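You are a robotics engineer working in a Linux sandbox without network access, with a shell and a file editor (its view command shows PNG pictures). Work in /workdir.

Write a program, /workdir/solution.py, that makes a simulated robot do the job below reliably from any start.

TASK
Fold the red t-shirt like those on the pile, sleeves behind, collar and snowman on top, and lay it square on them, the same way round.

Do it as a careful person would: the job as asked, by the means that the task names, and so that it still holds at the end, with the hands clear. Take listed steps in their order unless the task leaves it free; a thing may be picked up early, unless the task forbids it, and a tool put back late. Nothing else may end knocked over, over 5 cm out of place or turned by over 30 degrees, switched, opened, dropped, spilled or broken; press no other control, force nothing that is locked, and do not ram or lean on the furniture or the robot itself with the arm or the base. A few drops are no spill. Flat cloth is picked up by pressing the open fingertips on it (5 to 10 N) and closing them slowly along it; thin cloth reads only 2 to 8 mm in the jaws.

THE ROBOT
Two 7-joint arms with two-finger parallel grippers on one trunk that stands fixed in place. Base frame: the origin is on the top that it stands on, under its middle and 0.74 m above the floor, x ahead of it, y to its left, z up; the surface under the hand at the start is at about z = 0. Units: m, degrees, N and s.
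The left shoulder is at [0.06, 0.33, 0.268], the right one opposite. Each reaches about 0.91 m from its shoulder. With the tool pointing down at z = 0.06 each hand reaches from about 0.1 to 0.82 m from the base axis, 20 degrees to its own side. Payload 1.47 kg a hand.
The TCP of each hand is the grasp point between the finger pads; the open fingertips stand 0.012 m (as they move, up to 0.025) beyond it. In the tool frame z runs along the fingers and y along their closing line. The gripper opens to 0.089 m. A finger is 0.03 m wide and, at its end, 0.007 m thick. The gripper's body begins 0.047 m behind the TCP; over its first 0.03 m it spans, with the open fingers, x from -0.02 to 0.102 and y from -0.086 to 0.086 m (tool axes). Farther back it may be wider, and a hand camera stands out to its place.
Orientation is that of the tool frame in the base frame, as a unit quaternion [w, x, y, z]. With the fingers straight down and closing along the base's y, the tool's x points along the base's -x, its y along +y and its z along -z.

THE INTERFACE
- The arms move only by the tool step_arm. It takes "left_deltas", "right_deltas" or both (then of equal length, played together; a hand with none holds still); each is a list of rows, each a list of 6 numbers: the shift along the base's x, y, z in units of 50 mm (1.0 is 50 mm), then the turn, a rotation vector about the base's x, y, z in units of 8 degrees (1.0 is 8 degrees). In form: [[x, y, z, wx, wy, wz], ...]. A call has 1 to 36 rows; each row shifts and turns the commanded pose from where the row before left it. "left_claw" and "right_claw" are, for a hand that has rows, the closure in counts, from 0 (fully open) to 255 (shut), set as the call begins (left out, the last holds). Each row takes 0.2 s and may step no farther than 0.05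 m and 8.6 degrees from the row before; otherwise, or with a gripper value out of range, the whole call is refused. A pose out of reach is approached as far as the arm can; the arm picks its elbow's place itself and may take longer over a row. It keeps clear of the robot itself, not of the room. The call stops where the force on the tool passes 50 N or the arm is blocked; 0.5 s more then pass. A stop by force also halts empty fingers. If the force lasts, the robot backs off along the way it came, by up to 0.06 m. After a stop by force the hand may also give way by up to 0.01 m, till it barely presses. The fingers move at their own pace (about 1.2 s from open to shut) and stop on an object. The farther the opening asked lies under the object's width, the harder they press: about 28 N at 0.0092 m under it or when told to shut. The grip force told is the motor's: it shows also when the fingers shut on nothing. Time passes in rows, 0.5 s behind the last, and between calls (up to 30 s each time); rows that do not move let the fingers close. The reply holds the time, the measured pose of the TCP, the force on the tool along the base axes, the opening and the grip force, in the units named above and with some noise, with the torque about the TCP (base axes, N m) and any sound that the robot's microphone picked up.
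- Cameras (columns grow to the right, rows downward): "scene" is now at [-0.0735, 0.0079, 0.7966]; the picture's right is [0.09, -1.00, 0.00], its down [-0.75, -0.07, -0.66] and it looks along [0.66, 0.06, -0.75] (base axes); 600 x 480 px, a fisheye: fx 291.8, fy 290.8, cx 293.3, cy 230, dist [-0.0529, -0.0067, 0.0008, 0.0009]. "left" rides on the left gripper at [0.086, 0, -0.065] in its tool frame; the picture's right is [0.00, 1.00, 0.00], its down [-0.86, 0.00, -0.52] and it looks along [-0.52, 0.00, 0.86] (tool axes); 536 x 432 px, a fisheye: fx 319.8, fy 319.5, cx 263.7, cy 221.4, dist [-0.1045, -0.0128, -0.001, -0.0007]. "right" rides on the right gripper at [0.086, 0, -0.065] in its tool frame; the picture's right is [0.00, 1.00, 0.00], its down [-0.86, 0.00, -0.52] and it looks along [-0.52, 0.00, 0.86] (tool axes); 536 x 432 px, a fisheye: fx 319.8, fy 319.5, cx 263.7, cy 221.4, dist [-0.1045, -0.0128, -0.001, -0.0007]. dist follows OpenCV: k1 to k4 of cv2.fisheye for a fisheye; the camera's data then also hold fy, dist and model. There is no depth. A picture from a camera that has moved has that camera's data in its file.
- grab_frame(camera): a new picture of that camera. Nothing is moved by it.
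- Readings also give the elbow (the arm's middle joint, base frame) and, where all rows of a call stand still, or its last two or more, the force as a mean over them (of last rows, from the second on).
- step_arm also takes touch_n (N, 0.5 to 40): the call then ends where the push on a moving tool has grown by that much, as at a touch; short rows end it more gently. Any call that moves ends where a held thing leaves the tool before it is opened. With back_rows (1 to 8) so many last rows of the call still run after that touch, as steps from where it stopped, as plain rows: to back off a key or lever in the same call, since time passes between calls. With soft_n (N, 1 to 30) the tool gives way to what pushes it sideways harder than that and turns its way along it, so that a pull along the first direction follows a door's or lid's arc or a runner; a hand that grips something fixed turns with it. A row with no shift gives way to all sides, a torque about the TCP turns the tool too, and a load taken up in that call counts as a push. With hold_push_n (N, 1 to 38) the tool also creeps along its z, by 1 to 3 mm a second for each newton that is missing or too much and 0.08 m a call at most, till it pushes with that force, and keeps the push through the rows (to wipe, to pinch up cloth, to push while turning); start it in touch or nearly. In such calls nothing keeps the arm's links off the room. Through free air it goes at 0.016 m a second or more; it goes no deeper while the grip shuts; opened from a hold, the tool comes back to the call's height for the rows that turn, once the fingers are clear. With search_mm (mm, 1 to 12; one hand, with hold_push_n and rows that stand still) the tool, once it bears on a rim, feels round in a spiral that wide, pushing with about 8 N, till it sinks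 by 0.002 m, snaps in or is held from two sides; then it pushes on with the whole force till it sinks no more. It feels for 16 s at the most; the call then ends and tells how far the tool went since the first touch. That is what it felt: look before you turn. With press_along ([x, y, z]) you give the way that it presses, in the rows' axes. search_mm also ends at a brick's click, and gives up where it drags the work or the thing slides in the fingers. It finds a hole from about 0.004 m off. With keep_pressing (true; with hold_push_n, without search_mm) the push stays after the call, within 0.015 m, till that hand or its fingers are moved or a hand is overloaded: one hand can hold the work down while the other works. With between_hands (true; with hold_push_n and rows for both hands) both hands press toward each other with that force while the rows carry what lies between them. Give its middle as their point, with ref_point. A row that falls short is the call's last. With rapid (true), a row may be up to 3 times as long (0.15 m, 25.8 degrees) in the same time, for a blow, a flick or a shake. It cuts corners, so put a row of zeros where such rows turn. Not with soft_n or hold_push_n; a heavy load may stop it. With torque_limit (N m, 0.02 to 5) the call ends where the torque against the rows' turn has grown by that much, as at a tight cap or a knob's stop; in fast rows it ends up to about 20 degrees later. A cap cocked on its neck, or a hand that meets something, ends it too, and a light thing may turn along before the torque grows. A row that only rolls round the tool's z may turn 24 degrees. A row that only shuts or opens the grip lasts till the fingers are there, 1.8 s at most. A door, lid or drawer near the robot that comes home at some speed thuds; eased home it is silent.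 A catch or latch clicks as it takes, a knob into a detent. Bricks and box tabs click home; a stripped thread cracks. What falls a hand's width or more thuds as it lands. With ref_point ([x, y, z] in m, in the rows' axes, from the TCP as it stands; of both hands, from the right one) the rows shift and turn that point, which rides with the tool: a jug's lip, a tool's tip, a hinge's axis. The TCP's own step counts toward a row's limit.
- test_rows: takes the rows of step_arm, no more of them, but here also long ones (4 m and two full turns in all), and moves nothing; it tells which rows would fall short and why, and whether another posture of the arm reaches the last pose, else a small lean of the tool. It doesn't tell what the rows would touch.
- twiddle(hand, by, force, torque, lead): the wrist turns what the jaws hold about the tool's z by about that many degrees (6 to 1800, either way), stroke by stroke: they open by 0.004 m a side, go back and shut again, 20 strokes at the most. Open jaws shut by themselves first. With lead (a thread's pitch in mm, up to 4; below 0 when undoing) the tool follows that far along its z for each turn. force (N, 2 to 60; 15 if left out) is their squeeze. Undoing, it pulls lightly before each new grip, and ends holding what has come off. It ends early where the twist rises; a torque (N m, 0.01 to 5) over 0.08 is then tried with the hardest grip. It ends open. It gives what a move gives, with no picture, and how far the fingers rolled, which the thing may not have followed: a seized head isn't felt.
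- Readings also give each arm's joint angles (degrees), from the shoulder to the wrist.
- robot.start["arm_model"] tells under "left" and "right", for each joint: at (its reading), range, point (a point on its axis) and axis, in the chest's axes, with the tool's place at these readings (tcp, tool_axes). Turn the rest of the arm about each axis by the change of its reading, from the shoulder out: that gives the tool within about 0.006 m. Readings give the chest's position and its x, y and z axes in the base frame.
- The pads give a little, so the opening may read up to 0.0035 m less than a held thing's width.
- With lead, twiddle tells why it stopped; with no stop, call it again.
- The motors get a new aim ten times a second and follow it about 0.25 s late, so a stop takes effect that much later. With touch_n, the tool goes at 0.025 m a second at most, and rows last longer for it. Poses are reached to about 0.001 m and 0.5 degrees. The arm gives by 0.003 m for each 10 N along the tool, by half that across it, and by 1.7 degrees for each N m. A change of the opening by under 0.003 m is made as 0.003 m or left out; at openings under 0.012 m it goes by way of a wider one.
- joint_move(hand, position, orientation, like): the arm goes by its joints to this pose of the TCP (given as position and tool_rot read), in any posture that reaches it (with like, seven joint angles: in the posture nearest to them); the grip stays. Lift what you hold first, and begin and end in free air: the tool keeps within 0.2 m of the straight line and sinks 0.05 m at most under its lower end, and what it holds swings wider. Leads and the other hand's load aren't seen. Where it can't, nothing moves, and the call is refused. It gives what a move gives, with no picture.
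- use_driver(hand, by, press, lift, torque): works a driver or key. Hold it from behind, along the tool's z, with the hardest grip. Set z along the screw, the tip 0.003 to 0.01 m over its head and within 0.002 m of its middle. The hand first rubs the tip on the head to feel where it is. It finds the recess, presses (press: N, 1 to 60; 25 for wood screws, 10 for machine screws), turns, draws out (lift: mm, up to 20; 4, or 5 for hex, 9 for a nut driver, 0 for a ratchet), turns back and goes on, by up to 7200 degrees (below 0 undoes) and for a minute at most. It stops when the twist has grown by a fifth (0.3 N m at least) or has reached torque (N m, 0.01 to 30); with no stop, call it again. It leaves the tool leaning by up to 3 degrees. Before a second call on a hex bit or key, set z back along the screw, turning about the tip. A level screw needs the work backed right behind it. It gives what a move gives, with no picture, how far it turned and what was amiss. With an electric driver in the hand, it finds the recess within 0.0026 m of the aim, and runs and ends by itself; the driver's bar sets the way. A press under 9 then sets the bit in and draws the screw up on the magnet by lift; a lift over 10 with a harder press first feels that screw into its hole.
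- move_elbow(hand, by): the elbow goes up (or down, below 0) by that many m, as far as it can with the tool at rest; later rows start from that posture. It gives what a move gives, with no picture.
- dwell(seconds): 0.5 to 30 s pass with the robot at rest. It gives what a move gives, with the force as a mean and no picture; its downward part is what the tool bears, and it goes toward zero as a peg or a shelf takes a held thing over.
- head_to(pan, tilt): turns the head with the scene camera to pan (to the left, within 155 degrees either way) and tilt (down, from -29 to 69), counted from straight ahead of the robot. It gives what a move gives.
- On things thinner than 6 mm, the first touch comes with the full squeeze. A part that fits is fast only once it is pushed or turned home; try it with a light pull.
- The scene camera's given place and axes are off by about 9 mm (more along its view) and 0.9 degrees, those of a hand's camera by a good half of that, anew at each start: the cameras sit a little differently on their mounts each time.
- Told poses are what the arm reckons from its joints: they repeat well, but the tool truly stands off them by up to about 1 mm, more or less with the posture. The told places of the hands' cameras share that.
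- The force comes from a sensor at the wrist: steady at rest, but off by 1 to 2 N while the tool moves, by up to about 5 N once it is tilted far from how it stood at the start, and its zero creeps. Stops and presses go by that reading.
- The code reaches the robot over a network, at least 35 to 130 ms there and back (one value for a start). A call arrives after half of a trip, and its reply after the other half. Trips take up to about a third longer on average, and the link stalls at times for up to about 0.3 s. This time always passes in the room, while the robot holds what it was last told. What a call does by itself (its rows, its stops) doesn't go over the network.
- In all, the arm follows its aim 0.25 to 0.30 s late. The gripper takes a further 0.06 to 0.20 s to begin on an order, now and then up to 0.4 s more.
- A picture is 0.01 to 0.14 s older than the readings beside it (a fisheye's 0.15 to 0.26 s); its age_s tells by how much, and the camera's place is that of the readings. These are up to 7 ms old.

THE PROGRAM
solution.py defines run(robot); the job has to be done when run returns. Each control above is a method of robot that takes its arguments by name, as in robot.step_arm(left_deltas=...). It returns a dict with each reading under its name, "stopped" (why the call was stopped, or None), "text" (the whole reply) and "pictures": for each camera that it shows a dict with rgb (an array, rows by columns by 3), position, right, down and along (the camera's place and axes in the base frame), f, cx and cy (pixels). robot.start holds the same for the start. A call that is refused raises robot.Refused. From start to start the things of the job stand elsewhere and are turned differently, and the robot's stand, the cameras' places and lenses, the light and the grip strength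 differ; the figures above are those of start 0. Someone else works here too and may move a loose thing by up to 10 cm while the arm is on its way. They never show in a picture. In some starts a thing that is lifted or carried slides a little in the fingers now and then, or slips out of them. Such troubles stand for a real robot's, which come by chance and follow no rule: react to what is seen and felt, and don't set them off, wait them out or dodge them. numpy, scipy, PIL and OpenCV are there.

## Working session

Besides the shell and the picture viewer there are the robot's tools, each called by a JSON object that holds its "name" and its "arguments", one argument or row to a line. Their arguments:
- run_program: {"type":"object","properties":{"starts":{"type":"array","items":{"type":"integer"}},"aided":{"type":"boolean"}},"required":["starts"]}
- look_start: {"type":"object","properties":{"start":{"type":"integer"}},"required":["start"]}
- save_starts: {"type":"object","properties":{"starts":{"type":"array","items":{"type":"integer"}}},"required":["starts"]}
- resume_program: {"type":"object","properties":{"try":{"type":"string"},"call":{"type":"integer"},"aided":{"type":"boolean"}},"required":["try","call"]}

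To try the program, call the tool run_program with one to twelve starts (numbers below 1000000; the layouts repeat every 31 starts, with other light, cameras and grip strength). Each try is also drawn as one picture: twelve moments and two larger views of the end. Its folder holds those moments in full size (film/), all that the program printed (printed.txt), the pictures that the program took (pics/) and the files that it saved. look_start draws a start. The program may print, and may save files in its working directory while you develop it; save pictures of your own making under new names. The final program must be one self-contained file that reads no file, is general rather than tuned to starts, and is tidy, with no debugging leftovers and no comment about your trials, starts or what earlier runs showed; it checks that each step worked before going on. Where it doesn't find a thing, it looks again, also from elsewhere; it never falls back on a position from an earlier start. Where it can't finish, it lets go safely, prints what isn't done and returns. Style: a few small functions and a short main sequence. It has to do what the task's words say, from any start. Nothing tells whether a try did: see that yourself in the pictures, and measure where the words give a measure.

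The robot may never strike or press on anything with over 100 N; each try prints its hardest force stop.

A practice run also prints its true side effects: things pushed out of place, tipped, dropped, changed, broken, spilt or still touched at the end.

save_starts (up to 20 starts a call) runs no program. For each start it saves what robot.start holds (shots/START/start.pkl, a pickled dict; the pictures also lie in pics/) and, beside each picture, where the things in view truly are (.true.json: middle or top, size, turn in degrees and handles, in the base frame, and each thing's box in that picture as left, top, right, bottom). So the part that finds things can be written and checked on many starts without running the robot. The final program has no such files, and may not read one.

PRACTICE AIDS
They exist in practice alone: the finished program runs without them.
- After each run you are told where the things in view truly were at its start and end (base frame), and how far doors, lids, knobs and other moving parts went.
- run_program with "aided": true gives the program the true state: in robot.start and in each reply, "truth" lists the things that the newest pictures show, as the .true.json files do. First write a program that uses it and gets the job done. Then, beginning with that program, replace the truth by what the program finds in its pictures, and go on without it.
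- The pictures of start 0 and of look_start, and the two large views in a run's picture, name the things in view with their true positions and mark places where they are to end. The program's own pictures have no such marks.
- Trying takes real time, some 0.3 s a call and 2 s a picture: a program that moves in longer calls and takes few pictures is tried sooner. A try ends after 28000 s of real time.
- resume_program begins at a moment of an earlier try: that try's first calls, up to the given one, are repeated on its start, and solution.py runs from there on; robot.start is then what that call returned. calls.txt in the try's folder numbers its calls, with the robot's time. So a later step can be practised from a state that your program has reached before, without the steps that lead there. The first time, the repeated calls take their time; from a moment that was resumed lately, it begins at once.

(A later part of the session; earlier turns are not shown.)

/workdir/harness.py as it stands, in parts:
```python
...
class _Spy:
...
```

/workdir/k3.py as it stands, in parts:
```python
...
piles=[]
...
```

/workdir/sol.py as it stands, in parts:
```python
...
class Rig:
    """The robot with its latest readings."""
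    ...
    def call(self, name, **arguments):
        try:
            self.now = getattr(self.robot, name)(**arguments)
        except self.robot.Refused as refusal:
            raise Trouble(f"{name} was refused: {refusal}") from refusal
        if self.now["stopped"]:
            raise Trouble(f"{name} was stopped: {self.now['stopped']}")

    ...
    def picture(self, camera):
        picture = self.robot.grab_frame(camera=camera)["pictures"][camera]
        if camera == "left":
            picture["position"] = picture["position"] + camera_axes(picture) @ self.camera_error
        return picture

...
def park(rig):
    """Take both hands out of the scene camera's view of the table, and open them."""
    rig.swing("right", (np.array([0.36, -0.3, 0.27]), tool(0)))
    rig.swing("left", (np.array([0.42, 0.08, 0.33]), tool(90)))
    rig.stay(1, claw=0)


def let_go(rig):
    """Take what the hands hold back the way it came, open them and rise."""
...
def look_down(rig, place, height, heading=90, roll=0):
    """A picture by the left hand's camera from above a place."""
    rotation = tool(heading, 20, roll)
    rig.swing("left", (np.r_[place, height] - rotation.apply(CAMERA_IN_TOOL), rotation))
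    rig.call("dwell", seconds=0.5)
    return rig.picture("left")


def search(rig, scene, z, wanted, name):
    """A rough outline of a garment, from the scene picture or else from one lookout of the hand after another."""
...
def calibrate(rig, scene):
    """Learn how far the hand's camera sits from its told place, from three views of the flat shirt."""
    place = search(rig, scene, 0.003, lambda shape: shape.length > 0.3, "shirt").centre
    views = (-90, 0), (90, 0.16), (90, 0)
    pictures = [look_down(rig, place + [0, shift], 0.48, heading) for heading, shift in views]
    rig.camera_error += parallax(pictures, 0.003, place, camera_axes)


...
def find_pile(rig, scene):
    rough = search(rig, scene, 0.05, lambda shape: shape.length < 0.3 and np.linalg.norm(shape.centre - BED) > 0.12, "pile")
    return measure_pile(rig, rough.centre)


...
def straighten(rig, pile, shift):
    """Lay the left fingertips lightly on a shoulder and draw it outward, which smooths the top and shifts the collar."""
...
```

{"name": "run_program", "arguments": {
  "starts": [1023,1026,1029,1031,1034,1037,1040,1043,1046,1049,1051,1053]
}}

```text
start 1023: the program ran to its end; ended at 128 s after 72 calls; force stops 0; side effects: none; picture: runs/067_start1023/film.png
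truly, at the start (base frame, m): red t-shirt middle [0.255, -0.03, 0.002], its own corners (two of the hem, then the upper outer ends) [[0.473, -0.163, 0.002], [0.446, 0.137, 0.003], [0.134, 0.19, 0.003], [0.174, -0.269, 0.003]], the middle of its top edge [0.076, -0.046, 0.002], 100% lying open; folded red t-shirt middle [0.268, 0.35, 0.051], turned 76.0 degrees; folded red t-shirt middle [0.272, 0.357, 0.03], turned 78.0 degrees; folded red t-shirt middle [0.266, 0.352, 0.01], turned 75.0 degrees; yarn peg middle [0.253, -0.52, 0.065], turned 90.0 degrees; yarn peg middle [0.197, -0.52, 0.065], turned 90.0 degrees; yarn peg middle [0.253, -0.575, 0.065], turned 90.0 degrees
truly, at the end (base frame, m): red t-shirt middle [0.281, 0.348, 0.074], its own corners (two of the hem, then the upper outer ends) [[0.177, 0.35, 0.067], [0.191, 0.414, 0.07], [0.257, 0.292, 0.075], [0.262, 0.412, 0.086]], the middle of its top edge [0.186, 0.363, 0.069], 25% lying open; folded red t-shirt middle [0.268, 0.35, 0.051], turned 77.0 degrees; yarn peg middle [0.253, -0.52, 0.065], turned 90.0 degrees; folded red t-shirt middle [0.273, 0.357, 0.03], turned 78.0 degrees; yarn peg middle [0.197, -0.52, 0.065], turned 90.0 degrees; folded red t-shirt middle [0.266, 0.352, 0.01], turned 75.0 degrees; yarn peg middle [0.253, -0.575, 0.065], turned 90.0 degrees; yarn peg middle [0.197, -0.575, 0.065], turned 90.0 degrees; peg block middle [0.225, -0.59, 0.015], turned 90.0 degrees; swift arm middle [0.37, -0.63, 0.008], turned 90.0 degrees
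Done: the shirt lies folded on the pile.

start 1026: the program ran to its end; ended at 128 s after 72 calls; force stops 0; side effects: none; picture: runs/067_start1026/film.png
truly, at the start (base frame, m): red t-shirt middle [0.255, -0.03, 0.002], its own corners (two of the hem, then the upper outer ends) [[0.473, -0.163, 0.002], [0.446, 0.137, 0.003], [0.134, 0.19, 0.003], [0.174, -0.269, 0.003]], the middle of its top edge [0.076, -0.046, 0.002], 100% lying open; folded red t-shirt middle [0.285, 0.364, 0.051], turned 90.0 degrees; folded red t-shirt middle [0.285, 0.37, 0.03], turned 91.0 degrees; yarn peg middle [0.253, -0.52, 0.065], turned 90.0 degrees; folded red t-shirt middle [0.28, 0.364, 0.01], turned 88.0 degrees; yarn peg middle [0.197, -0.52, 0.065], turned 90.0 degrees; yarn peg middle [0.253, -0.575, 0.065], turned 90.0 degrees; yarn peg middle [0.197, -0.575, 0.065], turned 90.0 degrees
truly, at the end (base frame, m): red t-shirt middle [0.299, 0.369, 0.074], its own corners (two of the hem, then the upper outer ends) [[0.203, 0.352, 0.067], [0.201, 0.395, 0.071], [0.282, 0.316, 0.071], [0.264, 0.427, 0.081]], the middle of its top edge [0.203, 0.366, 0.075], 25% lying open; folded red t-shirt middle [0.285, 0.364, 0.051], turned 90.0 degrees; yarn peg middle [0.253, -0.52, 0.065], turned 90.0 degrees; folded red t-shirt middle [0.285, 0.37, 0.03], turned 91.0 degrees; yarn peg middle [0.197, -0.52, 0.065], turned 90.0 degrees; folded red t-shirt middle [0.28, 0.364, 0.01], turned 88.0 degrees; yarn peg middle [0.253, -0.575, 0.065], turned 90.0 degrees; yarn peg middle [0.197, -0.575, 0.065], turned 90.0 degrees; peg block middle [0.225, -0.59, 0.015], turned 90.0 degrees; swift arm middle [0.37, -0.63, 0.008], turned 90.0 degrees
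Done: the shirt lies folded on the pile.

start 1029: the program ran to its end; ended at 125 s after 72 calls; force stops 0; side effects: none; picture: runs/067_start1029/film.png
truly, at the start (base frame, m): red t-shirt middle [0.255, -0.03, 0.002], its own corners (two of the hem, then the upper outer ends) [[0.473, -0.163, 0.002], [0.446, 0.137, 0.003], [0.134, 0.19, 0.003], [0.174, -0.269, 0.003]], the middle of its top edge [0.076, -0.046, 0.002], 100% lying open; folded red t-shirt middle [0.364, 0.334, 0.051], turned 88.0 degrees; folded red t-shirt middle [0.365, 0.341, 0.03], turned 89.0 degrees; folded red t-shirt middle [0.36, 0.335, 0.01], turned 86.0 degrees; yarn peg middle [0.253, -0.52, 0.065], turned 90.0 degrees; yarn peg middle [0.197, -0.52, 0.065], turned 90.0 degrees
truly, at the end (base frame, m): red t-shirt middle [0.376, 0.334, 0.074], its own corners (two of the hem, then the upper outer ends) [[0.272, 0.309, 0.067], [0.279, 0.356, 0.071], [0.358, 0.279, 0.074], [0.359, 0.399, 0.079]], the middle of its top edge [0.282, 0.335, 0.07], 25% lying open; folded red t-shirt middle [0.364, 0.334, 0.051], turned 88.0 degrees; yarn peg middle [0.253, -0.52, 0.065], turned 90.0 degrees; folded red t-shirt middle [0.365, 0.341, 0.03], turned 89.0 degrees; yarn peg middle [0.197, -0.52, 0.065], turned 90.0 degrees; folded red t-shirt middle [0.36, 0.335, 0.01], turned 86.0 degrees; yarn peg middle [0.253, -0.575, 0.065], turned 90.0 degrees; yarn peg middle [0.197, -0.575, 0.065], turned 90.0 degrees; peg block middle [0.225, -0.59, 0.015], turned 90.0 degrees; swift arm middle [0.37, -0.63, 0.008], turned 90.0 degrees
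Done: the shirt lies folded on the pile.

start 1031: the program ran to its end; ended at 127 s after 72 calls; force stops 0; side effects: none; picture: runs/067_start1031/film.png
truly, at the start (base frame, m): red t-shirt middle [0.255, -0.03, 0.002], its own corners (two of the hem, then the upper outer ends) [[0.473, -0.163, 0.002], [0.446, 0.137, 0.003], [0.134, 0.19, 0.003], [0.174, -0.269, 0.003]], the middle of its top edge [0.076, -0.046, 0.002], 100% lying open; yarn peg middle [0.253, -0.52, 0.065], turned 90.0 degrees; yarn peg middle [0.253, -0.575, 0.065], turned 90.0 degrees; swift arm middle [0.37, -0.63, 0.008], turned 90.0 degrees; folded red t-shirt middle [0.293, 0.384, 0.051], turned 88.0 degrees; folded red t-shirt middle [0.293, 0.391, 0.03], turned 89.0 degrees; peg block middle [0.225, -0.59, 0.015], turned 90.0 degrees; folded red t-shirt middle [0.288, 0.385, 0.01], turned 87.0 degrees
truly, at the end (base frame, m): red t-shirt middle [0.305, 0.386, 0.076], its own corners (two of the hem, then the upper outer ends) [[0.212, 0.358, 0.069], [0.211, 0.411, 0.076], [0.286, 0.351, 0.072], [0.274, 0.44, 0.081]], the middle of its top edge [0.211, 0.388, 0.081], 25% lying open; folded red t-shirt middle [0.293, 0.384, 0.051], turned 88.0 degrees; yarn peg middle [0.253, -0.52, 0.065], turned 90.0 degrees; folded red t-shirt middle [0.293, 0.391, 0.03], turned 89.0 degrees; yarn peg middle [0.197, -0.52, 0.065], turned 90.0 degrees; folded red t-shirt middle [0.288, 0.385, 0.01], turned 87.0 degrees; yarn peg middle [0.253, -0.575, 0.065], turned 90.0 degrees; yarn peg middle [0.197, -0.575, 0.065], turned 90.0 degrees; peg block middle [0.225, -0.59, 0.015], turned 90.0 degrees; swift arm middle [0.37, -0.63, 0.008], turned 90.0 degrees
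Done: the shirt lies folded on the pile.

start 1034: the program ran to its end; ended at 132 s after 72 calls; force stops 0; side effects: none; picture: runs/067_start1034/film.png
truly, at the start (base frame, m): red t-shirt middle [0.255, -0.03, 0.002], its own corners (two of the hem, then the upper outer ends) [[0.473, -0.163, 0.002], [0.446, 0.137, 0.003], [0.134, 0.19, 0.003], [0.174, -0.269, 0.003]], the middle of its top edge [0.076, -0.046, 0.002], 100% lying open; folded red t-shirt middle [0.315, 0.356, 0.051], turned 89.0 degrees; folded red t-shirt middle [0.316, 0.363, 0.03], turned 90.0 degrees; folded red t-shirt middle [0.311, 0.357, 0.01], turned 88.0 degrees; yarn peg middle [0.253, -0.52, 0.065], turned 90.0 degrees; yarn peg middle [0.197, -0.52, 0.065], turned 90.0 degrees; yarn peg middle [0.253, -0.575, 0.065], turned 90.0 degrees; yarn peg middle [0.197, -0.575, 0.065], turned 90.0 degrees
truly, at the end (base frame, m): red t-shirt middle [0.326, 0.362, 0.074], its own corners (two of the hem, then the upper outer ends) [[0.234, 0.34, 0.069], [0.245, 0.389, 0.071], [0.276, 0.372, 0.068], [0.279, 0.411, 0.082]], the middle of its top edge [0.226, 0.358, 0.066], 28% lying open; folded red t-shirt middle [0.315, 0.356, 0.051], turned 89.0 degrees; yarn peg middle [0.253, -0.52, 0.065], turned 90.0 degrees; folded red t-shirt middle [0.316, 0.363, 0.03], turned 90.0 degrees; yarn peg middle [0.197, -0.52, 0.065], turned 90.0 degrees; folded red t-shirt middle [0.311, 0.357, 0.01], turned 88.0 degrees; yarn peg middle [0.253, -0.575, 0.065], turned 90.0 degrees; yarn peg middle [0.197, -0.575, 0.065], turned 90.0 degrees; peg block middle [0.225, -0.59, 0.015], turned 90.0 degrees; swift arm middle [0.37, -0.63, 0.008], turned 90.0 degrees
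Done: the shirt lies folded on the pile.

start 1037: the program ran to its end; ended at 131 s after 72 calls; force stops 0; side effects: none; picture: runs/067_start1037/film.png
truly, at the start (base frame, m): red t-shirt middle [0.255, -0.03, 0.002], its own corners (two of the hem, then the upper outer ends) [[0.473, -0.163, 0.002], [0.446, 0.137, 0.003], [0.134, 0.19, 0.003], [0.174, -0.269, 0.003]], the middle of its top edge [0.076, -0.046, 0.002], 100% lying open; folded red t-shirt middle [0.354, 0.3, 0.051], turned 103.0 degrees; folded red t-shirt middle [0.354, 0.303, 0.03], turned 104.0 degrees; folded red t-shirt middle [0.35, 0.296, 0.01], turned 101.0 degrees; yarn peg middle [0.253, -0.52, 0.065], turned 90.0 degrees; yarn peg middle [0.197, -0.52, 0.065], turned 90.0 degrees; yarn peg middle [0.253, -0.575, 0.065], turned 90.0 degrees
truly, at the end (base frame, m): red t-shirt middle [0.366, 0.305, 0.074], its own corners (two of the hem, then the upper outer ends) [[0.278, 0.256, 0.066], [0.267, 0.304, 0.073], [0.368, 0.248, 0.071], [0.321, 0.358, 0.075]], the middle of its top edge [0.274, 0.279, 0.07], 25% lying open; folded red t-shirt middle [0.354, 0.3, 0.051], turned 103.0 degrees; yarn peg middle [0.253, -0.52, 0.065], turned 90.0 degrees; folded red t-shirt middle [0.354, 0.303, 0.03], turned 104.0 degrees; yarn peg middle [0.197, -0.52, 0.065], turned 90.0 degrees; folded red t-shirt middle [0.35, 0.296, 0.01], turned 101.0 degrees; yarn peg middle [0.253, -0.575, 0.065], turned 90.0 degrees; yarn peg middle [0.197, -0.575, 0.065], turned 90.0 degrees; peg block middle [0.225, -0.59, 0.015], turned 90.0 degrees; swift arm middle [0.37, -0.63, 0.008], turned 90.0 degrees
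Done: the shirt lies folded on the pile.

start 1040: the program ran to its end; ended at 131 s after 72 calls; force stops 0; side effects: none; picture: runs/067_start1040/film.png
truly, at the start (base frame, m): red t-shirt middle [0.255, -0.03, 0.002], its own corners (two of the hem, then the upper outer ends) [[0.473, -0.163, 0.002], [0.446, 0.137, 0.003], [0.134, 0.19, 0.003], [0.174, -0.269, 0.003]], the middle of its top edge [0.076, -0.046, 0.002], 100% lying open; folded red t-shirt middle [0.307, 0.351, 0.051], turned 73.0 degrees; folded red t-shirt middle [0.313, 0.358, 0.03], turned 74.0 degrees; folded red t-shirt middle [0.306, 0.354, 0.01], turned 72.0 degrees; yarn peg middle [0.253, -0.52, 0.065], turned 90.0 degrees; yarn peg middle [0.197, -0.52, 0.065], turned 90.0 degrees
truly, at the end (base frame, m): red t-shirt middle [0.318, 0.35, 0.073], its own corners (two of the hem, then the upper outer ends) [[0.226, 0.362, 0.069], [0.239, 0.402, 0.07], [0.266, 0.353, 0.069], [0.277, 0.392, 0.075]], the middle of its top edge [0.224, 0.368, 0.072], 28% lying open; folded red t-shirt middle [0.307, 0.351, 0.051], turned 73.0 degrees; yarn peg middle [0.253, -0.52, 0.065], turned 90.0 degrees; folded red t-shirt middle [0.313, 0.358, 0.03], turned 74.0 degrees; yarn peg middle [0.197, -0.52, 0.065], turned 90.0 degrees; folded red t-shirt middle [0.306, 0.354, 0.01], turned 72.0 degrees; yarn peg middle [0.253, -0.575, 0.065], turned 90.0 degrees; yarn peg middle [0.197, -0.575, 0.065], turned 90.0 degrees; peg block middle [0.225, -0.59, 0.015], turned 90.0 degrees; swift arm middle [0.37, -0.63, 0.008], turned 90.0 degrees
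Done: the shirt lies folded on the pile.

start 1043: the program ran to its end; ended at 128 s after 72 calls; force stops 0; side effects: none; picture: runs/067_start1043/film.png
truly, at the start (base frame, m): red t-shirt middle [0.255, -0.03, 0.002], its own corners (two of the hem, then the upper outer ends) [[0.473, -0.163, 0.002], [0.446, 0.137, 0.003], [0.134, 0.19, 0.003], [0.174, -0.269, 0.003]], the middle of its top edge [0.076, -0.046, 0.002], 100% lying open; yarn peg middle [0.253, -0.52, 0.065], turned 90.0 degrees; folded red t-shirt middle [0.28, 0.35, 0.051], turned 112.0 degrees; folded red t-shirt middle [0.279, 0.354, 0.03], turned 113.0 degrees; folded red t-shirt middle [0.276, 0.345, 0.01], turned 110.0 degrees; yarn peg middle [0.253, -0.575, 0.065], turned 90.0 degrees; yarn peg middle [0.197, -0.52, 0.065], turned 90.0 degrees; swift arm middle [0.37, -0.63, 0.008], turned 90.0 degrees
truly, at the end (base frame, m): red t-shirt middle [0.29, 0.356, 0.075], its own corners (two of the hem, then the upper outer ends) [[0.212, 0.303, 0.074], [0.193, 0.344, 0.069], [0.283, 0.302, 0.071], [0.24, 0.4, 0.082]], the middle of its top edge [0.198, 0.317, 0.072], 26% lying open; folded red t-shirt middle [0.28, 0.35, 0.051], turned 112.0 degrees; yarn peg middle [0.253, -0.52, 0.065], turned 90.0 degrees; folded red t-shirt middle [0.279, 0.354, 0.03], turned 113.0 degrees; yarn peg middle [0.197, -0.52, 0.065], turned 90.0 degrees; folded red t-shirt middle [0.276, 0.345, 0.01], turned 110.0 degrees; yarn peg middle [0.253, -0.575, 0.065], turned 90.0 degrees; yarn peg middle [0.197, -0.575, 0.065], turned 90.0 degrees; peg block middle [0.225, -0.59, 0.015], turned 90.0 degrees; swift arm middle [0.37, -0.63, 0.008], turned 90.0 degrees
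Done: the shirt lies folded on the pile.

start 1046: the program ran to its end; ended at 130 s after 72 calls; force stops 0; side effects: none; picture: runs/067_start1046/film.png
truly, at the start (base frame, m): red t-shirt middle [0.255, -0.03, 0.002], its own corners (two of the hem, then the upper outer ends) [[0.473, -0.163, 0.002], [0.446, 0.137, 0.003], [0.134, 0.19, 0.003], [0.174, -0.269, 0.003]], the middle of its top edge [0.076, -0.046, 0.002], 100% lying open; folded red t-shirt middle [0.357, 0.366, 0.051], turned 97.0 degrees; folded red t-shirt middle [0.357, 0.37, 0.03], turned 98.0 degrees; yarn peg middle [0.253, -0.52, 0.065], turned 90.0 degrees; folded red t-shirt middle [0.352, 0.363, 0.01], turned 96.0 degrees; yarn peg middle [0.253, -0.575, 0.065], turned 90.0 degrees; yarn peg middle [0.197, -0.52, 0.065], turned 90.0 degrees; swift arm middle [0.37, -0.63, 0.008], turned 90.0 degrees; yarn peg middle [0.197, -0.575, 0.065], turned 90.0 degrees; peg block middle [0.225, -0.59, 0.015], turned 90.0 degrees
truly, at the end (base frame, m): red t-shirt middle [0.374, 0.368, 0.074], its own corners (two of the hem, then the upper outer ends) [[0.287, 0.337, 0.071], [0.276, 0.373, 0.071], [0.366, 0.313, 0.074], [0.334, 0.421, 0.075]], the middle of its top edge [0.277, 0.349, 0.075], 26% lying open; folded red t-shirt middle [0.357, 0.366, 0.051], turned 97.0 degrees; yarn peg middle [0.253, -0.52, 0.065], turned 90.0 degrees; folded red t-shirt middle [0.357, 0.37, 0.03], turned 98.0 degrees; yarn peg middle [0.197, -0.52, 0.065], turned 90.0 degrees; folded red t-shirt middle [0.352, 0.363, 0.01], turned 96.0 degrees; yarn peg middle [0.253, -0.575, 0.065], turned 90.0 degrees; yarn peg middle [0.197, -0.575, 0.065], turned 90.0 degrees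; peg block middle [0.225, -0.59, 0.015], turned 90.0 degrees; swift arm middle [0.37, -0.63, 0.008], turned 90.0 degrees
Done: the shirt lies folded on the pile.

start 1049: the program ran to its end; ended at 136 s after 72 calls; force stops 0; side effects: none; picture: runs/067_start1049/film.png
truly, at the start (base frame, m): red t-shirt middle [0.255, -0.03, 0.002], its own corners (two of the hem, then the upper outer ends) [[0.473, -0.163, 0.002], [0.446, 0.137, 0.003], [0.134, 0.19, 0.003], [0.174, -0.269, 0.003]], the middle of its top edge [0.076, -0.046, 0.002], 100% lying open; yarn peg middle [0.253, -0.52, 0.065], turned 90.0 degrees; folded red t-shirt middle [0.286, 0.363, 0.051], turned 62.0 degrees; yarn peg middle [0.197, -0.52, 0.065], turned 90.0 degrees; folded red t-shirt middle [0.295, 0.369, 0.03], turned 63.0 degrees; folded red t-shirt middle [0.287, 0.365, 0.01], turned 60.0 degrees; yarn peg middle [0.253, -0.575, 0.065], turned 90.0 degrees
truly, at the end (base frame, m): red t-shirt middle [0.298, 0.359, 0.075], its own corners (two of the hem, then the upper outer ends) [[0.208, 0.389, 0.069], [0.227, 0.419, 0.07], [0.253, 0.324, 0.071], [0.303, 0.423, 0.084]], the middle of its top edge [0.217, 0.405, 0.068], 25% lying open; folded red t-shirt middle [0.286, 0.363, 0.051], turned 62.0 degrees; yarn peg middle [0.253, -0.52, 0.065], turned 90.0 degrees; folded red t-shirt middle [0.295, 0.369, 0.03], turned 63.0 degrees; yarn peg middle [0.197, -0.52, 0.065], turned 90.0 degrees; folded red t-shirt middle [0.287, 0.365, 0.01], turned 60.0 degrees; yarn peg middle [0.253, -0.575, 0.065], turned 90.0 degrees; yarn peg middle [0.197, -0.575, 0.065], turned 90.0 degrees; peg block middle [0.225, -0.59, 0.015], turned 90.0 degrees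; swift arm middle [0.37, -0.63, 0.008], turned 90.0 degrees
Done: the shirt lies folded on the pile.

start 1051: the program ran to its end; ended at 147 s after 84 calls; force stops 0; side effects: none; picture: runs/067_start1051/film.png
truly, at the start (base frame, m): red t-shirt middle [0.255, -0.03, 0.002], its own corners (two of the hem, then the upper outer ends) [[0.473, -0.163, 0.002], [0.446, 0.137, 0.003], [0.134, 0.19, 0.003], [0.174, -0.269, 0.003]], the middle of its top edge [0.076, -0.046, 0.002], 100% lying open; folded red t-shirt middle [0.307, 0.342, 0.051], turned 100.0 degrees; folded red t-shirt middle [0.307, 0.346, 0.03], turned 101.0 degrees; folded red t-shirt middle [0.303, 0.339, 0.01], turned 99.0 degrees; yarn peg middle [0.253, -0.52, 0.065], turned 90.0 degrees; yarn peg middle [0.197, -0.52, 0.065], turned 90.0 degrees
truly, at the end (base frame, m): red t-shirt middle [0.321, 0.345, 0.075], its own corners (two of the hem, then the upper outer ends) [[0.235, 0.31, 0.069], [0.224, 0.347, 0.072], [0.311, 0.287, 0.074], [0.275, 0.393, 0.074]], the middle of its top edge [0.226, 0.32, 0.078], 26% lying open; folded red t-shirt middle [0.307, 0.342, 0.051], turned 100.0 degrees; yarn peg middle [0.253, -0.52, 0.065], turned 90.0 degrees; folded red t-shirt middle [0.307, 0.346, 0.03], turned 101.0 degrees; yarn peg middle [0.197, -0.52, 0.065], turned 90.0 degrees; folded red t-shirt middle [0.303, 0.339, 0.01], turned 99.0 degrees; yarn peg middle [0.253, -0.575, 0.065], turned 90.0 degrees; yarn peg middle [0.197, -0.575, 0.065], turned 90.0 degrees; peg block middle [0.225, -0.59, 0.015], turned 90.0 degrees; swift arm middle [0.37, -0.63, 0.008], turned 90.0 degrees
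Done: the shirt lies folded on the pile.

start 1053: the program ran to its end; ended at 132 s after 72 calls; force stops 0; side effects: none; picture: runs/067_start1053/film.png
truly, at the start (base frame, m): red t-shirt middle [0.255, -0.03, 0.002], its own corners (two of the hem, then the upper outer ends) [[0.473, -0.163, 0.002], [0.446, 0.137, 0.003], [0.134, 0.19, 0.003], [0.175, -0.269, 0.003]], the middle of its top edge [0.076, -0.046, 0.002], 100% lying open; folded red t-shirt middle [0.365, 0.293, 0.051], turned 92.0 degrees; folded red t-shirt middle [0.365, 0.298, 0.03], turned 93.0 degrees; folded red t-shirt middle [0.36, 0.293, 0.01], turned 90.0 degrees; yarn peg middle [0.253, -0.52, 0.065], turned 90.0 degrees; swift arm middle [0.37, -0.63, 0.008], turned 90.0 degrees; yarn peg middle [0.253, -0.575, 0.065], turned 90.0 degrees; yarn peg middle [0.197, -0.52, 0.065], turned 90.0 degrees
truly, at the end (base frame, m): red t-shirt middle [0.38, 0.296, 0.077], its own corners (two of the hem, then the upper outer ends) [[0.289, 0.281, 0.074], [0.291, 0.292, 0.076], [0.371, 0.241, 0.071], [0.349, 0.359, 0.079]], the middle of its top edge [0.28, 0.297, 0.077], 24% lying open; folded red t-shirt middle [0.365, 0.293, 0.051], turned 92.0 degrees; yarn peg middle [0.253, -0.52, 0.065], turned 90.0 degrees; folded red t-shirt middle [0.365, 0.298, 0.03], turned 93.0 degrees; yarn peg middle [0.197, -0.52, 0.065], turned 90.0 degrees; folded red t-shirt middle [0.36, 0.293, 0.01], turned 90.0 degrees; yarn peg middle [0.253, -0.575, 0.065], turned 90.0 degrees; yarn peg middle [0.197, -0.575, 0.065], turned 90.0 degrees; peg block middle [0.225, -0.59, 0.015], turned 90.0 degrees; swift arm middle [0.37, -0.63, 0.008], turned 90.0 degrees
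Done: the shirt lies folded on the pile.
```

```bash
cd /workdir && python3 ev2.py 067 && python3 ev3.py 067 >/dev/null
```

```text
        left right fold collar dW dL stick fill motif yaw rough
067_1023 0 2 6 7 2 13 7 88 -4 -1 7.9
067_1026 -1 -6 6 6 -7 12 3 90 -4 -2 4.1
067_1029 -2 7 6 6 5 12 10 87 -3 -3 4.0
067_1031 -1 -1 5 7 -2 12 2 91 -6 -1 3.7
067_1034 9 1 7 10 10 17 9 87 -11 -4 3.2
067_1037 -3 1 1 9 -2 10 7 89 0 -1 3.5
067_1040 12 13 5 6 25 11 13 86 -11 -2 3.3
067_1043 -1 -3 -1 9 -4 8 3 90 -6 -3 3.4
067_1046 -2 5 8 5 3 13 4 89 -3 0 2.9
067_1049 -1 -4 2 9 -5 11 3 88 -8 -4 5.0
067_1051 -2 2 10 8 0 18 4 90 -2 0 2.8
067_1053 -2 -6 2 5 -8 7 4 90 -2 -5 4.4
067 mean 0.5 0.9 4.8 7.3 1.4 12.0 5.8 88.7 -5.2 -2.2 4.0 | sd 4.6 5.3 3.0 1.6 8.7 3.0 3.3 1.5 3.4 1.5 1.3 | stick>15: 0 >12: 1 max edge 13
```

View /workdir/tmp/e3.png

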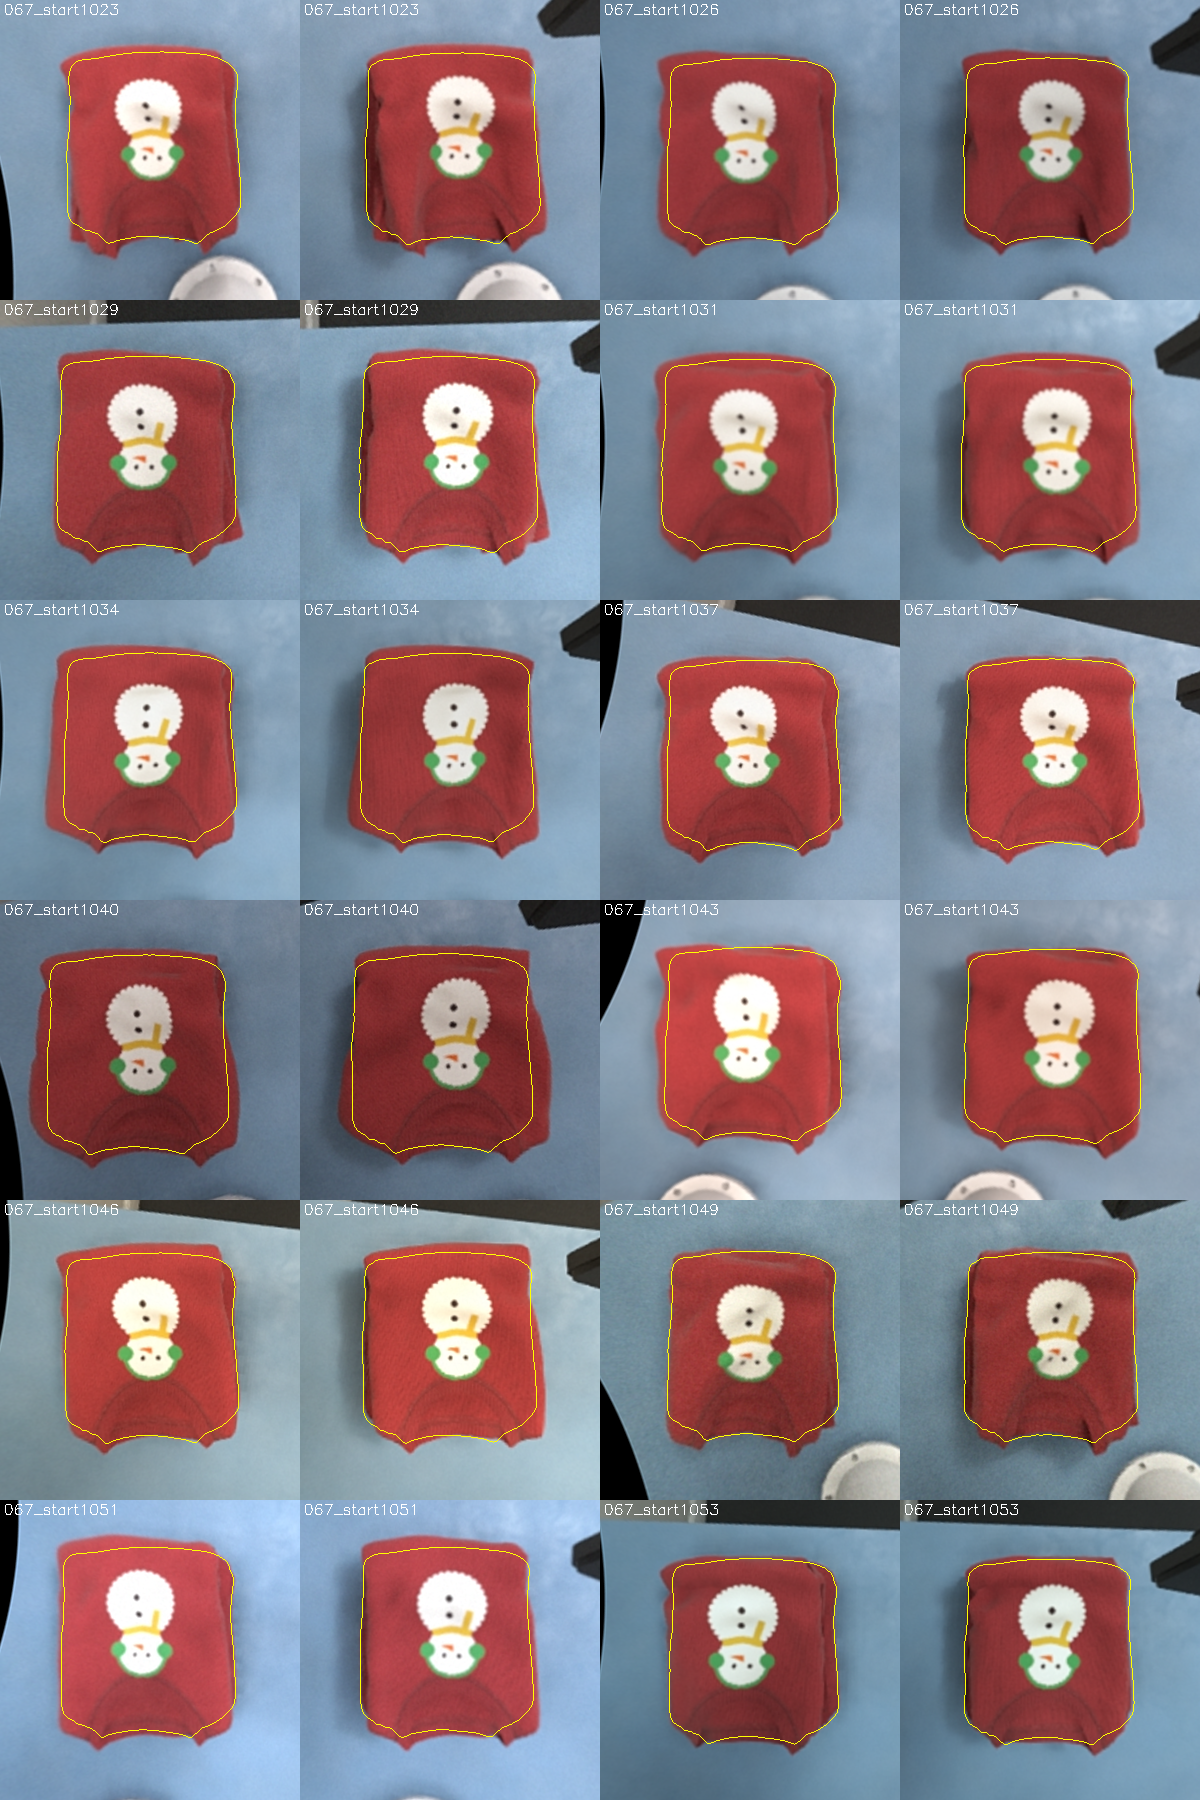

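```bash
cd /workdir && cat > e_st.py <<'E'

def run(robot):
    spy=_Spy(robot); rig=Rig(spy)
    rig.call("head_to", pan=10, tilt=65); park(rig); scene=rig.picture('scene'); calibrate(rig,scene)
    pile=find_pile(rig,scene)
    for shift in (0.035,-0.035):
        try: straighten(rig,pile,shift); look_down(rig,pile.centre+[0.06,-0.09],0.44,roll=20); look_down(rig,pile.centre+[0.05,0.04],0.44,roll=20)
        except Trouble as t: print('Trouble',shift,t); let_go(rig)
E
cat sol.py harness.py e_st.py > solution.py; python3 - <<'E'
from k3 import piles
import numpy as np
P=np.array([[*piles[k][0],piles[k][1]] for k in range(31)])
s=set(np.argsort(P[:,0])[:4])|set(np.argsort(-P[:,1])[:4])|set(np.argsort(P[:,2])[:2])|set(np.argsort(-P[:,2])[:2])|set(np.argsort(P[:,1])[:1])
print([(int(k),P[k].tolist()) for k in sorted(s)])
E
```

```text
[(0, [0.268, 0.35, -14.0]), (1, [0.25, 0.424, -20.0]), (5, [0.314, 0.307, -26.0]), (8, [0.293, 0.384, -2.0]), (9, [0.318, 0.307, 25.0]), (15, [0.285, 0.386, 8.0]), (16, [0.276, 0.336, 31.0]), (21, [0.336, 0.277, 1.0]), (24, [0.272, 0.386, 25.0]), (25, [0.269, 0.375, 2.0]), (26, [0.286, 0.363, -28.0])]
```

{"name": "run_program", "arguments": {
  "starts": [0,1,15,16,21,24,25,26]
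}}

```text
start 0: the program ran to its end; ended at 71 s after 44 calls; force stops 0; side effects: none; picture: runs/068_start0/film.png
truly, at the start (base frame, m): red t-shirt middle [0.255, -0.03, 0.002], its own corners (two of the hem, then the upper outer ends) [[0.473, -0.163, 0.002], [0.446, 0.137, 0.003], [0.134, 0.19, 0.003], [0.174, -0.269, 0.003]], the middle of its top edge [0.076, -0.046, 0.002], 100% lying open; folded red t-shirt middle [0.268, 0.35, 0.051], turned 76.0 degrees; folded red t-shirt middle [0.272, 0.357, 0.03], turned 78.0 degrees; yarn peg middle [0.253, -0.52, 0.065], turned 90.0 degrees; folded red t-shirt middle [0.266, 0.352, 0.01], turned 75.0 degrees; yarn peg middle [0.197, -0.52, 0.065], turned 90.0 degrees; yarn peg middle [0.253, -0.575, 0.065], turned 90.0 degrees; yarn peg middle [0.197, -0.575, 0.065], turned 90.0 degrees
truly, at the end (base frame, m): red t-shirt middle [0.255, -0.03, 0.002], its own corners (two of the hem, then the upper outer ends) [[0.473, -0.163, 0.002], [0.446, 0.137, 0.003], [0.134, 0.19, 0.003], [0.174, -0.269, 0.003]], the middle of its top edge [0.076, -0.046, 0.002], 100% lying open; folded red t-shirt middle [0.268, 0.35, 0.051], turned 76.0 degrees; yarn peg middle [0.253, -0.52, 0.065], turned 90.0 degrees; folded red t-shirt middle [0.272, 0.357, 0.03], turned 78.0 degrees; yarn peg middle [0.197, -0.52, 0.065], turned 90.0 degrees; folded red t-shirt middle [0.266, 0.352, 0.01], turned 75.0 degrees; yarn peg middle [0.253, -0.575, 0.065], turned 90.0 degrees; yarn peg middle [0.197, -0.575, 0.065], turned 90.0 degrees; peg block middle [0.225, -0.59, 0.015], turned 90.0 degrees; swift arm middle [0.37, -0.63, 0.008], turned 90.0 degrees

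start 1: the program ran to its end; ended at 73 s after 44 calls; force stops 0; side effects: none; picture: runs/068_start1/film.png
truly, at the start (base frame, m): red t-shirt middle [0.255, 0.02, 0.002], its own corners (two of the hem, then the upper outer ends) [[0.473, -0.113, 0.002], [0.446, 0.187, 0.003], [0.134, 0.24, 0.003], [0.174, -0.219, 0.003]], the middle of its top edge [0.076, 0.004, 0.002], 100% lying open; folded red t-shirt middle [0.25, 0.424, 0.051], turned 70.0 degrees; folded red t-shirt middle [0.256, 0.431, 0.03], turned 71.0 degrees; folded red t-shirt middle [0.25, 0.427, 0.01], turned 68.0 degrees
truly, at the end (base frame, m): red t-shirt middle [0.255, 0.02, 0.002], its own corners (two of the hem, then the upper outer ends) [[0.473, -0.113, 0.002], [0.446, 0.187, 0.003], [0.134, 0.24, 0.003], [0.174, -0.219, 0.003]], the middle of its top edge [0.076, 0.004, 0.002], 100% lying open; yarn peg middle [0.253, -0.47, 0.065], turned 90.0 degrees; folded red t-shirt middle [0.25, 0.424, 0.051], turned 70.0 degrees; yarn peg middle [0.197, -0.47, 0.065], turned 90.0 degrees; yarn peg middle [0.253, -0.525, 0.065], turned 90.0 degrees; folded red t-shirt middle [0.256, 0.431, 0.03], turned 71.0 degrees; yarn peg middle [0.197, -0.525, 0.065], turned 90.0 degrees; folded red t-shirt middle [0.25, 0.427, 0.01], turned 68.0 degrees; peg block middle [0.225, -0.54, 0.015], turned 90.0 degrees; swift arm middle [0.37, -0.58, 0.008], turned 90.0 degrees

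start 15: the program ran to its end; ended at 75 s after 44 calls; force stops 0; side effects: none; picture: runs/068_start15/film.png
truly, at the start (base frame, m): red t-shirt middle [0.255, -0.03, 0.002], its own corners (two of the hem, then the upper outer ends) [[0.473, -0.163, 0.002], [0.446, 0.137, 0.003], [0.134, 0.19, 0.003], [0.174, -0.269, 0.003]], the middle of its top edge [0.076, -0.046, 0.002], 100% lying open; folded red t-shirt middle [0.285, 0.386, 0.051], turned 98.0 degrees; folded red t-shirt middle [0.285, 0.39, 0.03], turned 99.0 degrees; yarn peg middle [0.253, -0.52, 0.065], turned 90.0 degrees; folded red t-shirt middle [0.28, 0.383, 0.01], turned 97.0 degrees; yarn peg middle [0.197, -0.52, 0.065], turned 90.0 degrees
truly, at the end (base frame, m): red t-shirt middle [0.255, -0.03, 0.002], its own corners (two of the hem, then the upper outer ends) [[0.473, -0.163, 0.002], [0.446, 0.137, 0.003], [0.134, 0.19, 0.003], [0.174, -0.269, 0.003]], the middle of its top edge [0.076, -0.046, 0.002], 100% lying open; folded red t-shirt middle [0.285, 0.386, 0.051], turned 98.0 degrees; yarn peg middle [0.253, -0.52, 0.065], turned 90.0 degrees; folded red t-shirt middle [0.285, 0.39, 0.03], turned 99.0 degrees; yarn peg middle [0.197, -0.52, 0.065], turned 90.0 degrees; folded red t-shirt middle [0.28, 0.383, 0.01], turned 97.0 degrees; yarn peg middle [0.253, -0.575, 0.065], turned 90.0 degrees; yarn peg middle [0.197, -0.575, 0.065], turned 90.0 degrees; peg block middle [0.225, -0.59, 0.015], turned 90.0 degrees; swift arm middle [0.37, -0.63, 0.008], turned 90.0 degrees

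start 16: the program ran to its end; ended at 74 s after 44 calls; force stops 0; side effects: none; picture: runs/068_start16/film.png
truly, at the start (base frame, m): red t-shirt middle [0.255, -0.03, 0.002], its own corners (two of the hem, then the upper outer ends) [[0.473, -0.163, 0.002], [0.446, 0.137, 0.003], [0.134, 0.19, 0.003], [0.174, -0.269, 0.003]], the middle of its top edge [0.076, -0.046, 0.002], 100% lying open; folded red t-shirt middle [0.276, 0.336, 0.051], turned 121.0 degrees; folded red t-shirt middle [0.275, 0.346, 0.03], turned 122.0 degrees; folded red t-shirt middle [0.274, 0.337, 0.01], turned 120.0 degrees; yarn peg middle [0.253, -0.52, 0.065], turned 90.0 degrees; yarn peg middle [0.197, -0.52, 0.065], turned 90.0 degrees; yarn peg middle [0.253, -0.575, 0.065], turned 90.0 degrees
truly, at the end (base frame, m): red t-shirt middle [0.255, -0.03, 0.002], its own corners (two of the hem, then the upper outer ends) [[0.473, -0.163, 0.002], [0.446, 0.137, 0.003], [0.134, 0.19, 0.003], [0.174, -0.269, 0.003]], the middle of its top edge [0.076, -0.046, 0.002], 100% lying open; folded red t-shirt middle [0.276, 0.336, 0.051], turned 121.0 degrees; yarn peg middle [0.253, -0.52, 0.065], turned 90.0 degrees; folded red t-shirt middle [0.275, 0.346, 0.03], turned 122.0 degrees; yarn peg middle [0.197, -0.52, 0.065], turned 90.0 degrees; folded red t-shirt middle [0.274, 0.337, 0.01], turned 120.0 degrees; yarn peg middle [0.253, -0.575, 0.065], turned 90.0 degrees; yarn peg middle [0.197, -0.575, 0.065], turned 90.0 degrees; peg block middle [0.225, -0.59, 0.015], turned 90.0 degrees; swift arm middle [0.37, -0.63, 0.008], turned 90.0 degrees

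start 21: the program ran to its end; ended at 76 s after 44 calls; force stops 0; side effects: none; picture: runs/068_start21/film.png
truly, at the start (base frame, m): red t-shirt middle [0.255, -0.03, 0.002], its own corners (two of the hem, then the upper outer ends) [[0.473, -0.163, 0.002], [0.446, 0.137, 0.003], [0.134, 0.19, 0.003], [0.174, -0.269, 0.003]], the middle of its top edge [0.076, -0.046, 0.002], 100% lying open; folded red t-shirt middle [0.336, 0.277, 0.051], turned 91.0 degrees; folded red t-shirt middle [0.336, 0.282, 0.03], turned 92.0 degrees; folded red t-shirt middle [0.33, 0.277, 0.01], turned 90.0 degrees; yarn peg middle [0.253, -0.52, 0.065], turned 90.0 degrees
truly, at the end (base frame, m): red t-shirt middle [0.255, -0.03, 0.002], its own corners (two of the hem, then the upper outer ends) [[0.473, -0.163, 0.002], [0.446, 0.137, 0.003], [0.134, 0.19, 0.003], [0.174, -0.269, 0.003]], the middle of its top edge [0.076, -0.046, 0.002], 100% lying open; folded red t-shirt middle [0.336, 0.277, 0.051], turned 91.0 degrees; yarn peg middle [0.253, -0.52, 0.065], turned 90.0 degrees; folded red t-shirt middle [0.336, 0.282, 0.03], turned 92.0 degrees; yarn peg middle [0.197, -0.52, 0.065], turned 90.0 degrees; folded red t-shirt middle [0.33, 0.277, 0.01], turned 90.0 degrees; yarn peg middle [0.253, -0.575, 0.065], turned 90.0 degrees; yarn peg middle [0.197, -0.575, 0.065], turned 90.0 degrees; peg block middle [0.225, -0.59, 0.015], turned 90.0 degrees; swift arm middle [0.37, -0.63, 0.008], turned 90.0 degrees

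start 24: the program ran to its end; ended at 74 s after 44 calls; force stops 0; side effects: none; picture: runs/068_start24/film.png
truly, at the start (base frame, m): red t-shirt middle [0.255, -0.03, 0.002], its own corners (two of the hem, then the upper outer ends) [[0.473, -0.163, 0.002], [0.446, 0.137, 0.003], [0.134, 0.19, 0.003], [0.174, -0.269, 0.003]], the middle of its top edge [0.076, -0.046, 0.002], 100% lying open; folded red t-shirt middle [0.272, 0.386, 0.051], turned 115.0 degrees; folded red t-shirt middle [0.272, 0.392, 0.03], turned 116.0 degrees; folded red t-shirt middle [0.269, 0.383, 0.01], turned 114.0 degrees; yarn peg middle [0.253, -0.52, 0.065], turned 90.0 degrees; yarn peg middle [0.197, -0.52, 0.065], turned 90.0 degrees; yarn peg middle [0.253, -0.575, 0.065], turned 90.0 degrees; yarn peg middle [0.197, -0.575, 0.065], turned 90.0 degrees
truly, at the end (base frame, m): red t-shirt middle [0.255, -0.03, 0.002], its own corners (two of the hem, then the upper outer ends) [[0.473, -0.163, 0.002], [0.446, 0.137, 0.003], [0.134, 0.19, 0.003], [0.174, -0.269, 0.003]], the middle of its top edge [0.076, -0.046, 0.002], 100% lying open; folded red t-shirt middle [0.272, 0.386, 0.051], turned 115.0 degrees; yarn peg middle [0.253, -0.52, 0.065], turned 90.0 degrees; folded red t-shirt middle [0.272, 0.392, 0.03], turned 116.0 degrees; yarn peg middle [0.197, -0.52, 0.065], turned 90.0 degrees; folded red t-shirt middle [0.269, 0.383, 0.01], turned 114.0 degrees; yarn peg middle [0.253, -0.575, 0.065], turned 90.0 degrees; yarn peg middle [0.197, -0.575, 0.065], turned 90.0 degrees; peg block middle [0.225, -0.59, 0.015], turned 90.0 degrees; swift arm middle [0.37, -0.63, 0.008], turned 90.0 degrees

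start 25: the program ran to its end; ended at 71 s after 44 calls; force stops 0; side effects: none; picture: runs/068_start25/film.png
truly, at the start (base frame, m): red t-shirt middle [0.255, -0.03, 0.002], its own corners (two of the hem, then the upper outer ends) [[0.473, -0.163, 0.002], [0.446, 0.137, 0.003], [0.134, 0.19, 0.003], [0.174, -0.269, 0.003]], the middle of its top edge [0.076, -0.046, 0.002], 100% lying open; folded red t-shirt middle [0.269, 0.375, 0.051], turned 92.0 degrees; folded red t-shirt middle [0.269, 0.38, 0.03], turned 93.0 degrees; folded red t-shirt middle [0.263, 0.375, 0.01], turned 91.0 degrees; yarn peg middle [0.253, -0.52, 0.065], turned 90.0 degrees; yarn peg middle [0.197, -0.52, 0.065], turned 90.0 degrees; yarn peg middle [0.253, -0.575, 0.065], turned 90.0 degrees
truly, at the end (base frame, m): red t-shirt middle [0.255, -0.03, 0.002], its own corners (two of the hem, then the upper outer ends) [[0.473, -0.163, 0.002], [0.446, 0.137, 0.003], [0.134, 0.19, 0.003], [0.174, -0.269, 0.003]], the middle of its top edge [0.076, -0.046, 0.002], 100% lying open; folded red t-shirt middle [0.269, 0.375, 0.051], turned 92.0 degrees; yarn peg middle [0.253, -0.52, 0.065], turned 90.0 degrees; folded red t-shirt middle [0.269, 0.38, 0.03], turned 93.0 degrees; yarn peg middle [0.197, -0.52, 0.065], turned 90.0 degrees; folded red t-shirt middle [0.263, 0.375, 0.01], turned 91.0 degrees; yarn peg middle [0.253, -0.575, 0.065], turned 90.0 degrees; yarn peg middle [0.197, -0.575, 0.065], turned 90.0 degrees; peg block middle [0.225, -0.59, 0.015], turned 90.0 degrees; swift arm middle [0.37, -0.63, 0.008], turned 90.0 degrees

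start 26: the program ran to its end; ended at 73 s after 44 calls; force stops 0; side effects: none; picture: runs/068_start26/film.png
truly, at the start (base frame, m): red t-shirt middle [0.255, -0.03, 0.002], its own corners (two of the hem, then the upper outer ends) [[0.473, -0.163, 0.002], [0.446, 0.137, 0.003], [0.134, 0.19, 0.003], [0.174, -0.269, 0.003]], the middle of its top edge [0.076, -0.046, 0.002], 100% lying open; folded red t-shirt middle [0.286, 0.363, 0.051], turned 62.0 degrees; folded red t-shirt middle [0.295, 0.369, 0.03], turned 63.0 degrees; folded red t-shirt middle [0.287, 0.365, 0.01], turned 60.0 degrees; yarn peg middle [0.253, -0.52, 0.065], turned 90.0 degrees; yarn peg middle [0.197, -0.52, 0.065], turned 90.0 degrees; yarn peg middle [0.253, -0.575, 0.065], turned 90.0 degrees
truly, at the end (base frame, m): red t-shirt middle [0.255, -0.03, 0.002], its own corners (two of the hem, then the upper outer ends) [[0.473, -0.163, 0.002], [0.446, 0.137, 0.003], [0.134, 0.19, 0.003], [0.174, -0.269, 0.003]], the middle of its top edge [0.076, -0.046, 0.002], 100% lying open; folded red t-shirt middle [0.286, 0.363, 0.051], turned 62.0 degrees; yarn peg middle [0.253, -0.52, 0.065], turned 90.0 degrees; folded red t-shirt middle [0.295, 0.369, 0.03], turned 63.0 degrees; yarn peg middle [0.197, -0.52, 0.065], turned 90.0 degrees; folded red t-shirt middle [0.287, 0.365, 0.01], turned 60.0 degrees; yarn peg middle [0.253, -0.575, 0.065], turned 90.0 degrees; yarn peg middle [0.197, -0.575, 0.065], turned 90.0 degrees; peg block middle [0.225, -0.59, 0.015], turned 90.0 degrees; swift arm middle [0.37, -0.63, 0.008], turned 90.0 degrees
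```

```bash
cd /workdir && cp sol.py solution.py; grep -H -e '!' -e REFUSED -e stopped runs/068*/log.txt | cut -c1-200; python3 - <<'E'
import glob,re,json,numpy as np
for d in sorted(glob.glob('runs/068*')):
    L=[l for l in open(d+'/log.txt') if ' q[' in l]; q=np.array([json.loads(re.search(r' q(\[.*?\])',l).group(1)) for l in L]); fz=[float(re.search(r'Fz([-\d.]+)',l).group(1)) for l in L]
    print(d[5:],'q2 min',q[:,1].min(),'Fz max',max(fz))
E
```

```text
068_start0 q2 min -33 Fz max 0.3
068_start1 q2 min -42 Fz max 0.4
068_start15 q2 min -36 Fz max 0.2
068_start16 q2 min -33 Fz max 0.0
068_start21 q2 min -33 Fz max 0.4
068_start24 q2 min -33 Fz max 0.7
068_start25 q2 min -33 Fz max 0.4
068_start26 q2 min -32 Fz max 0.4
```

```bash
cd /workdir && cmp solution.py sol_v10.py && echo same
```

```text
same
```

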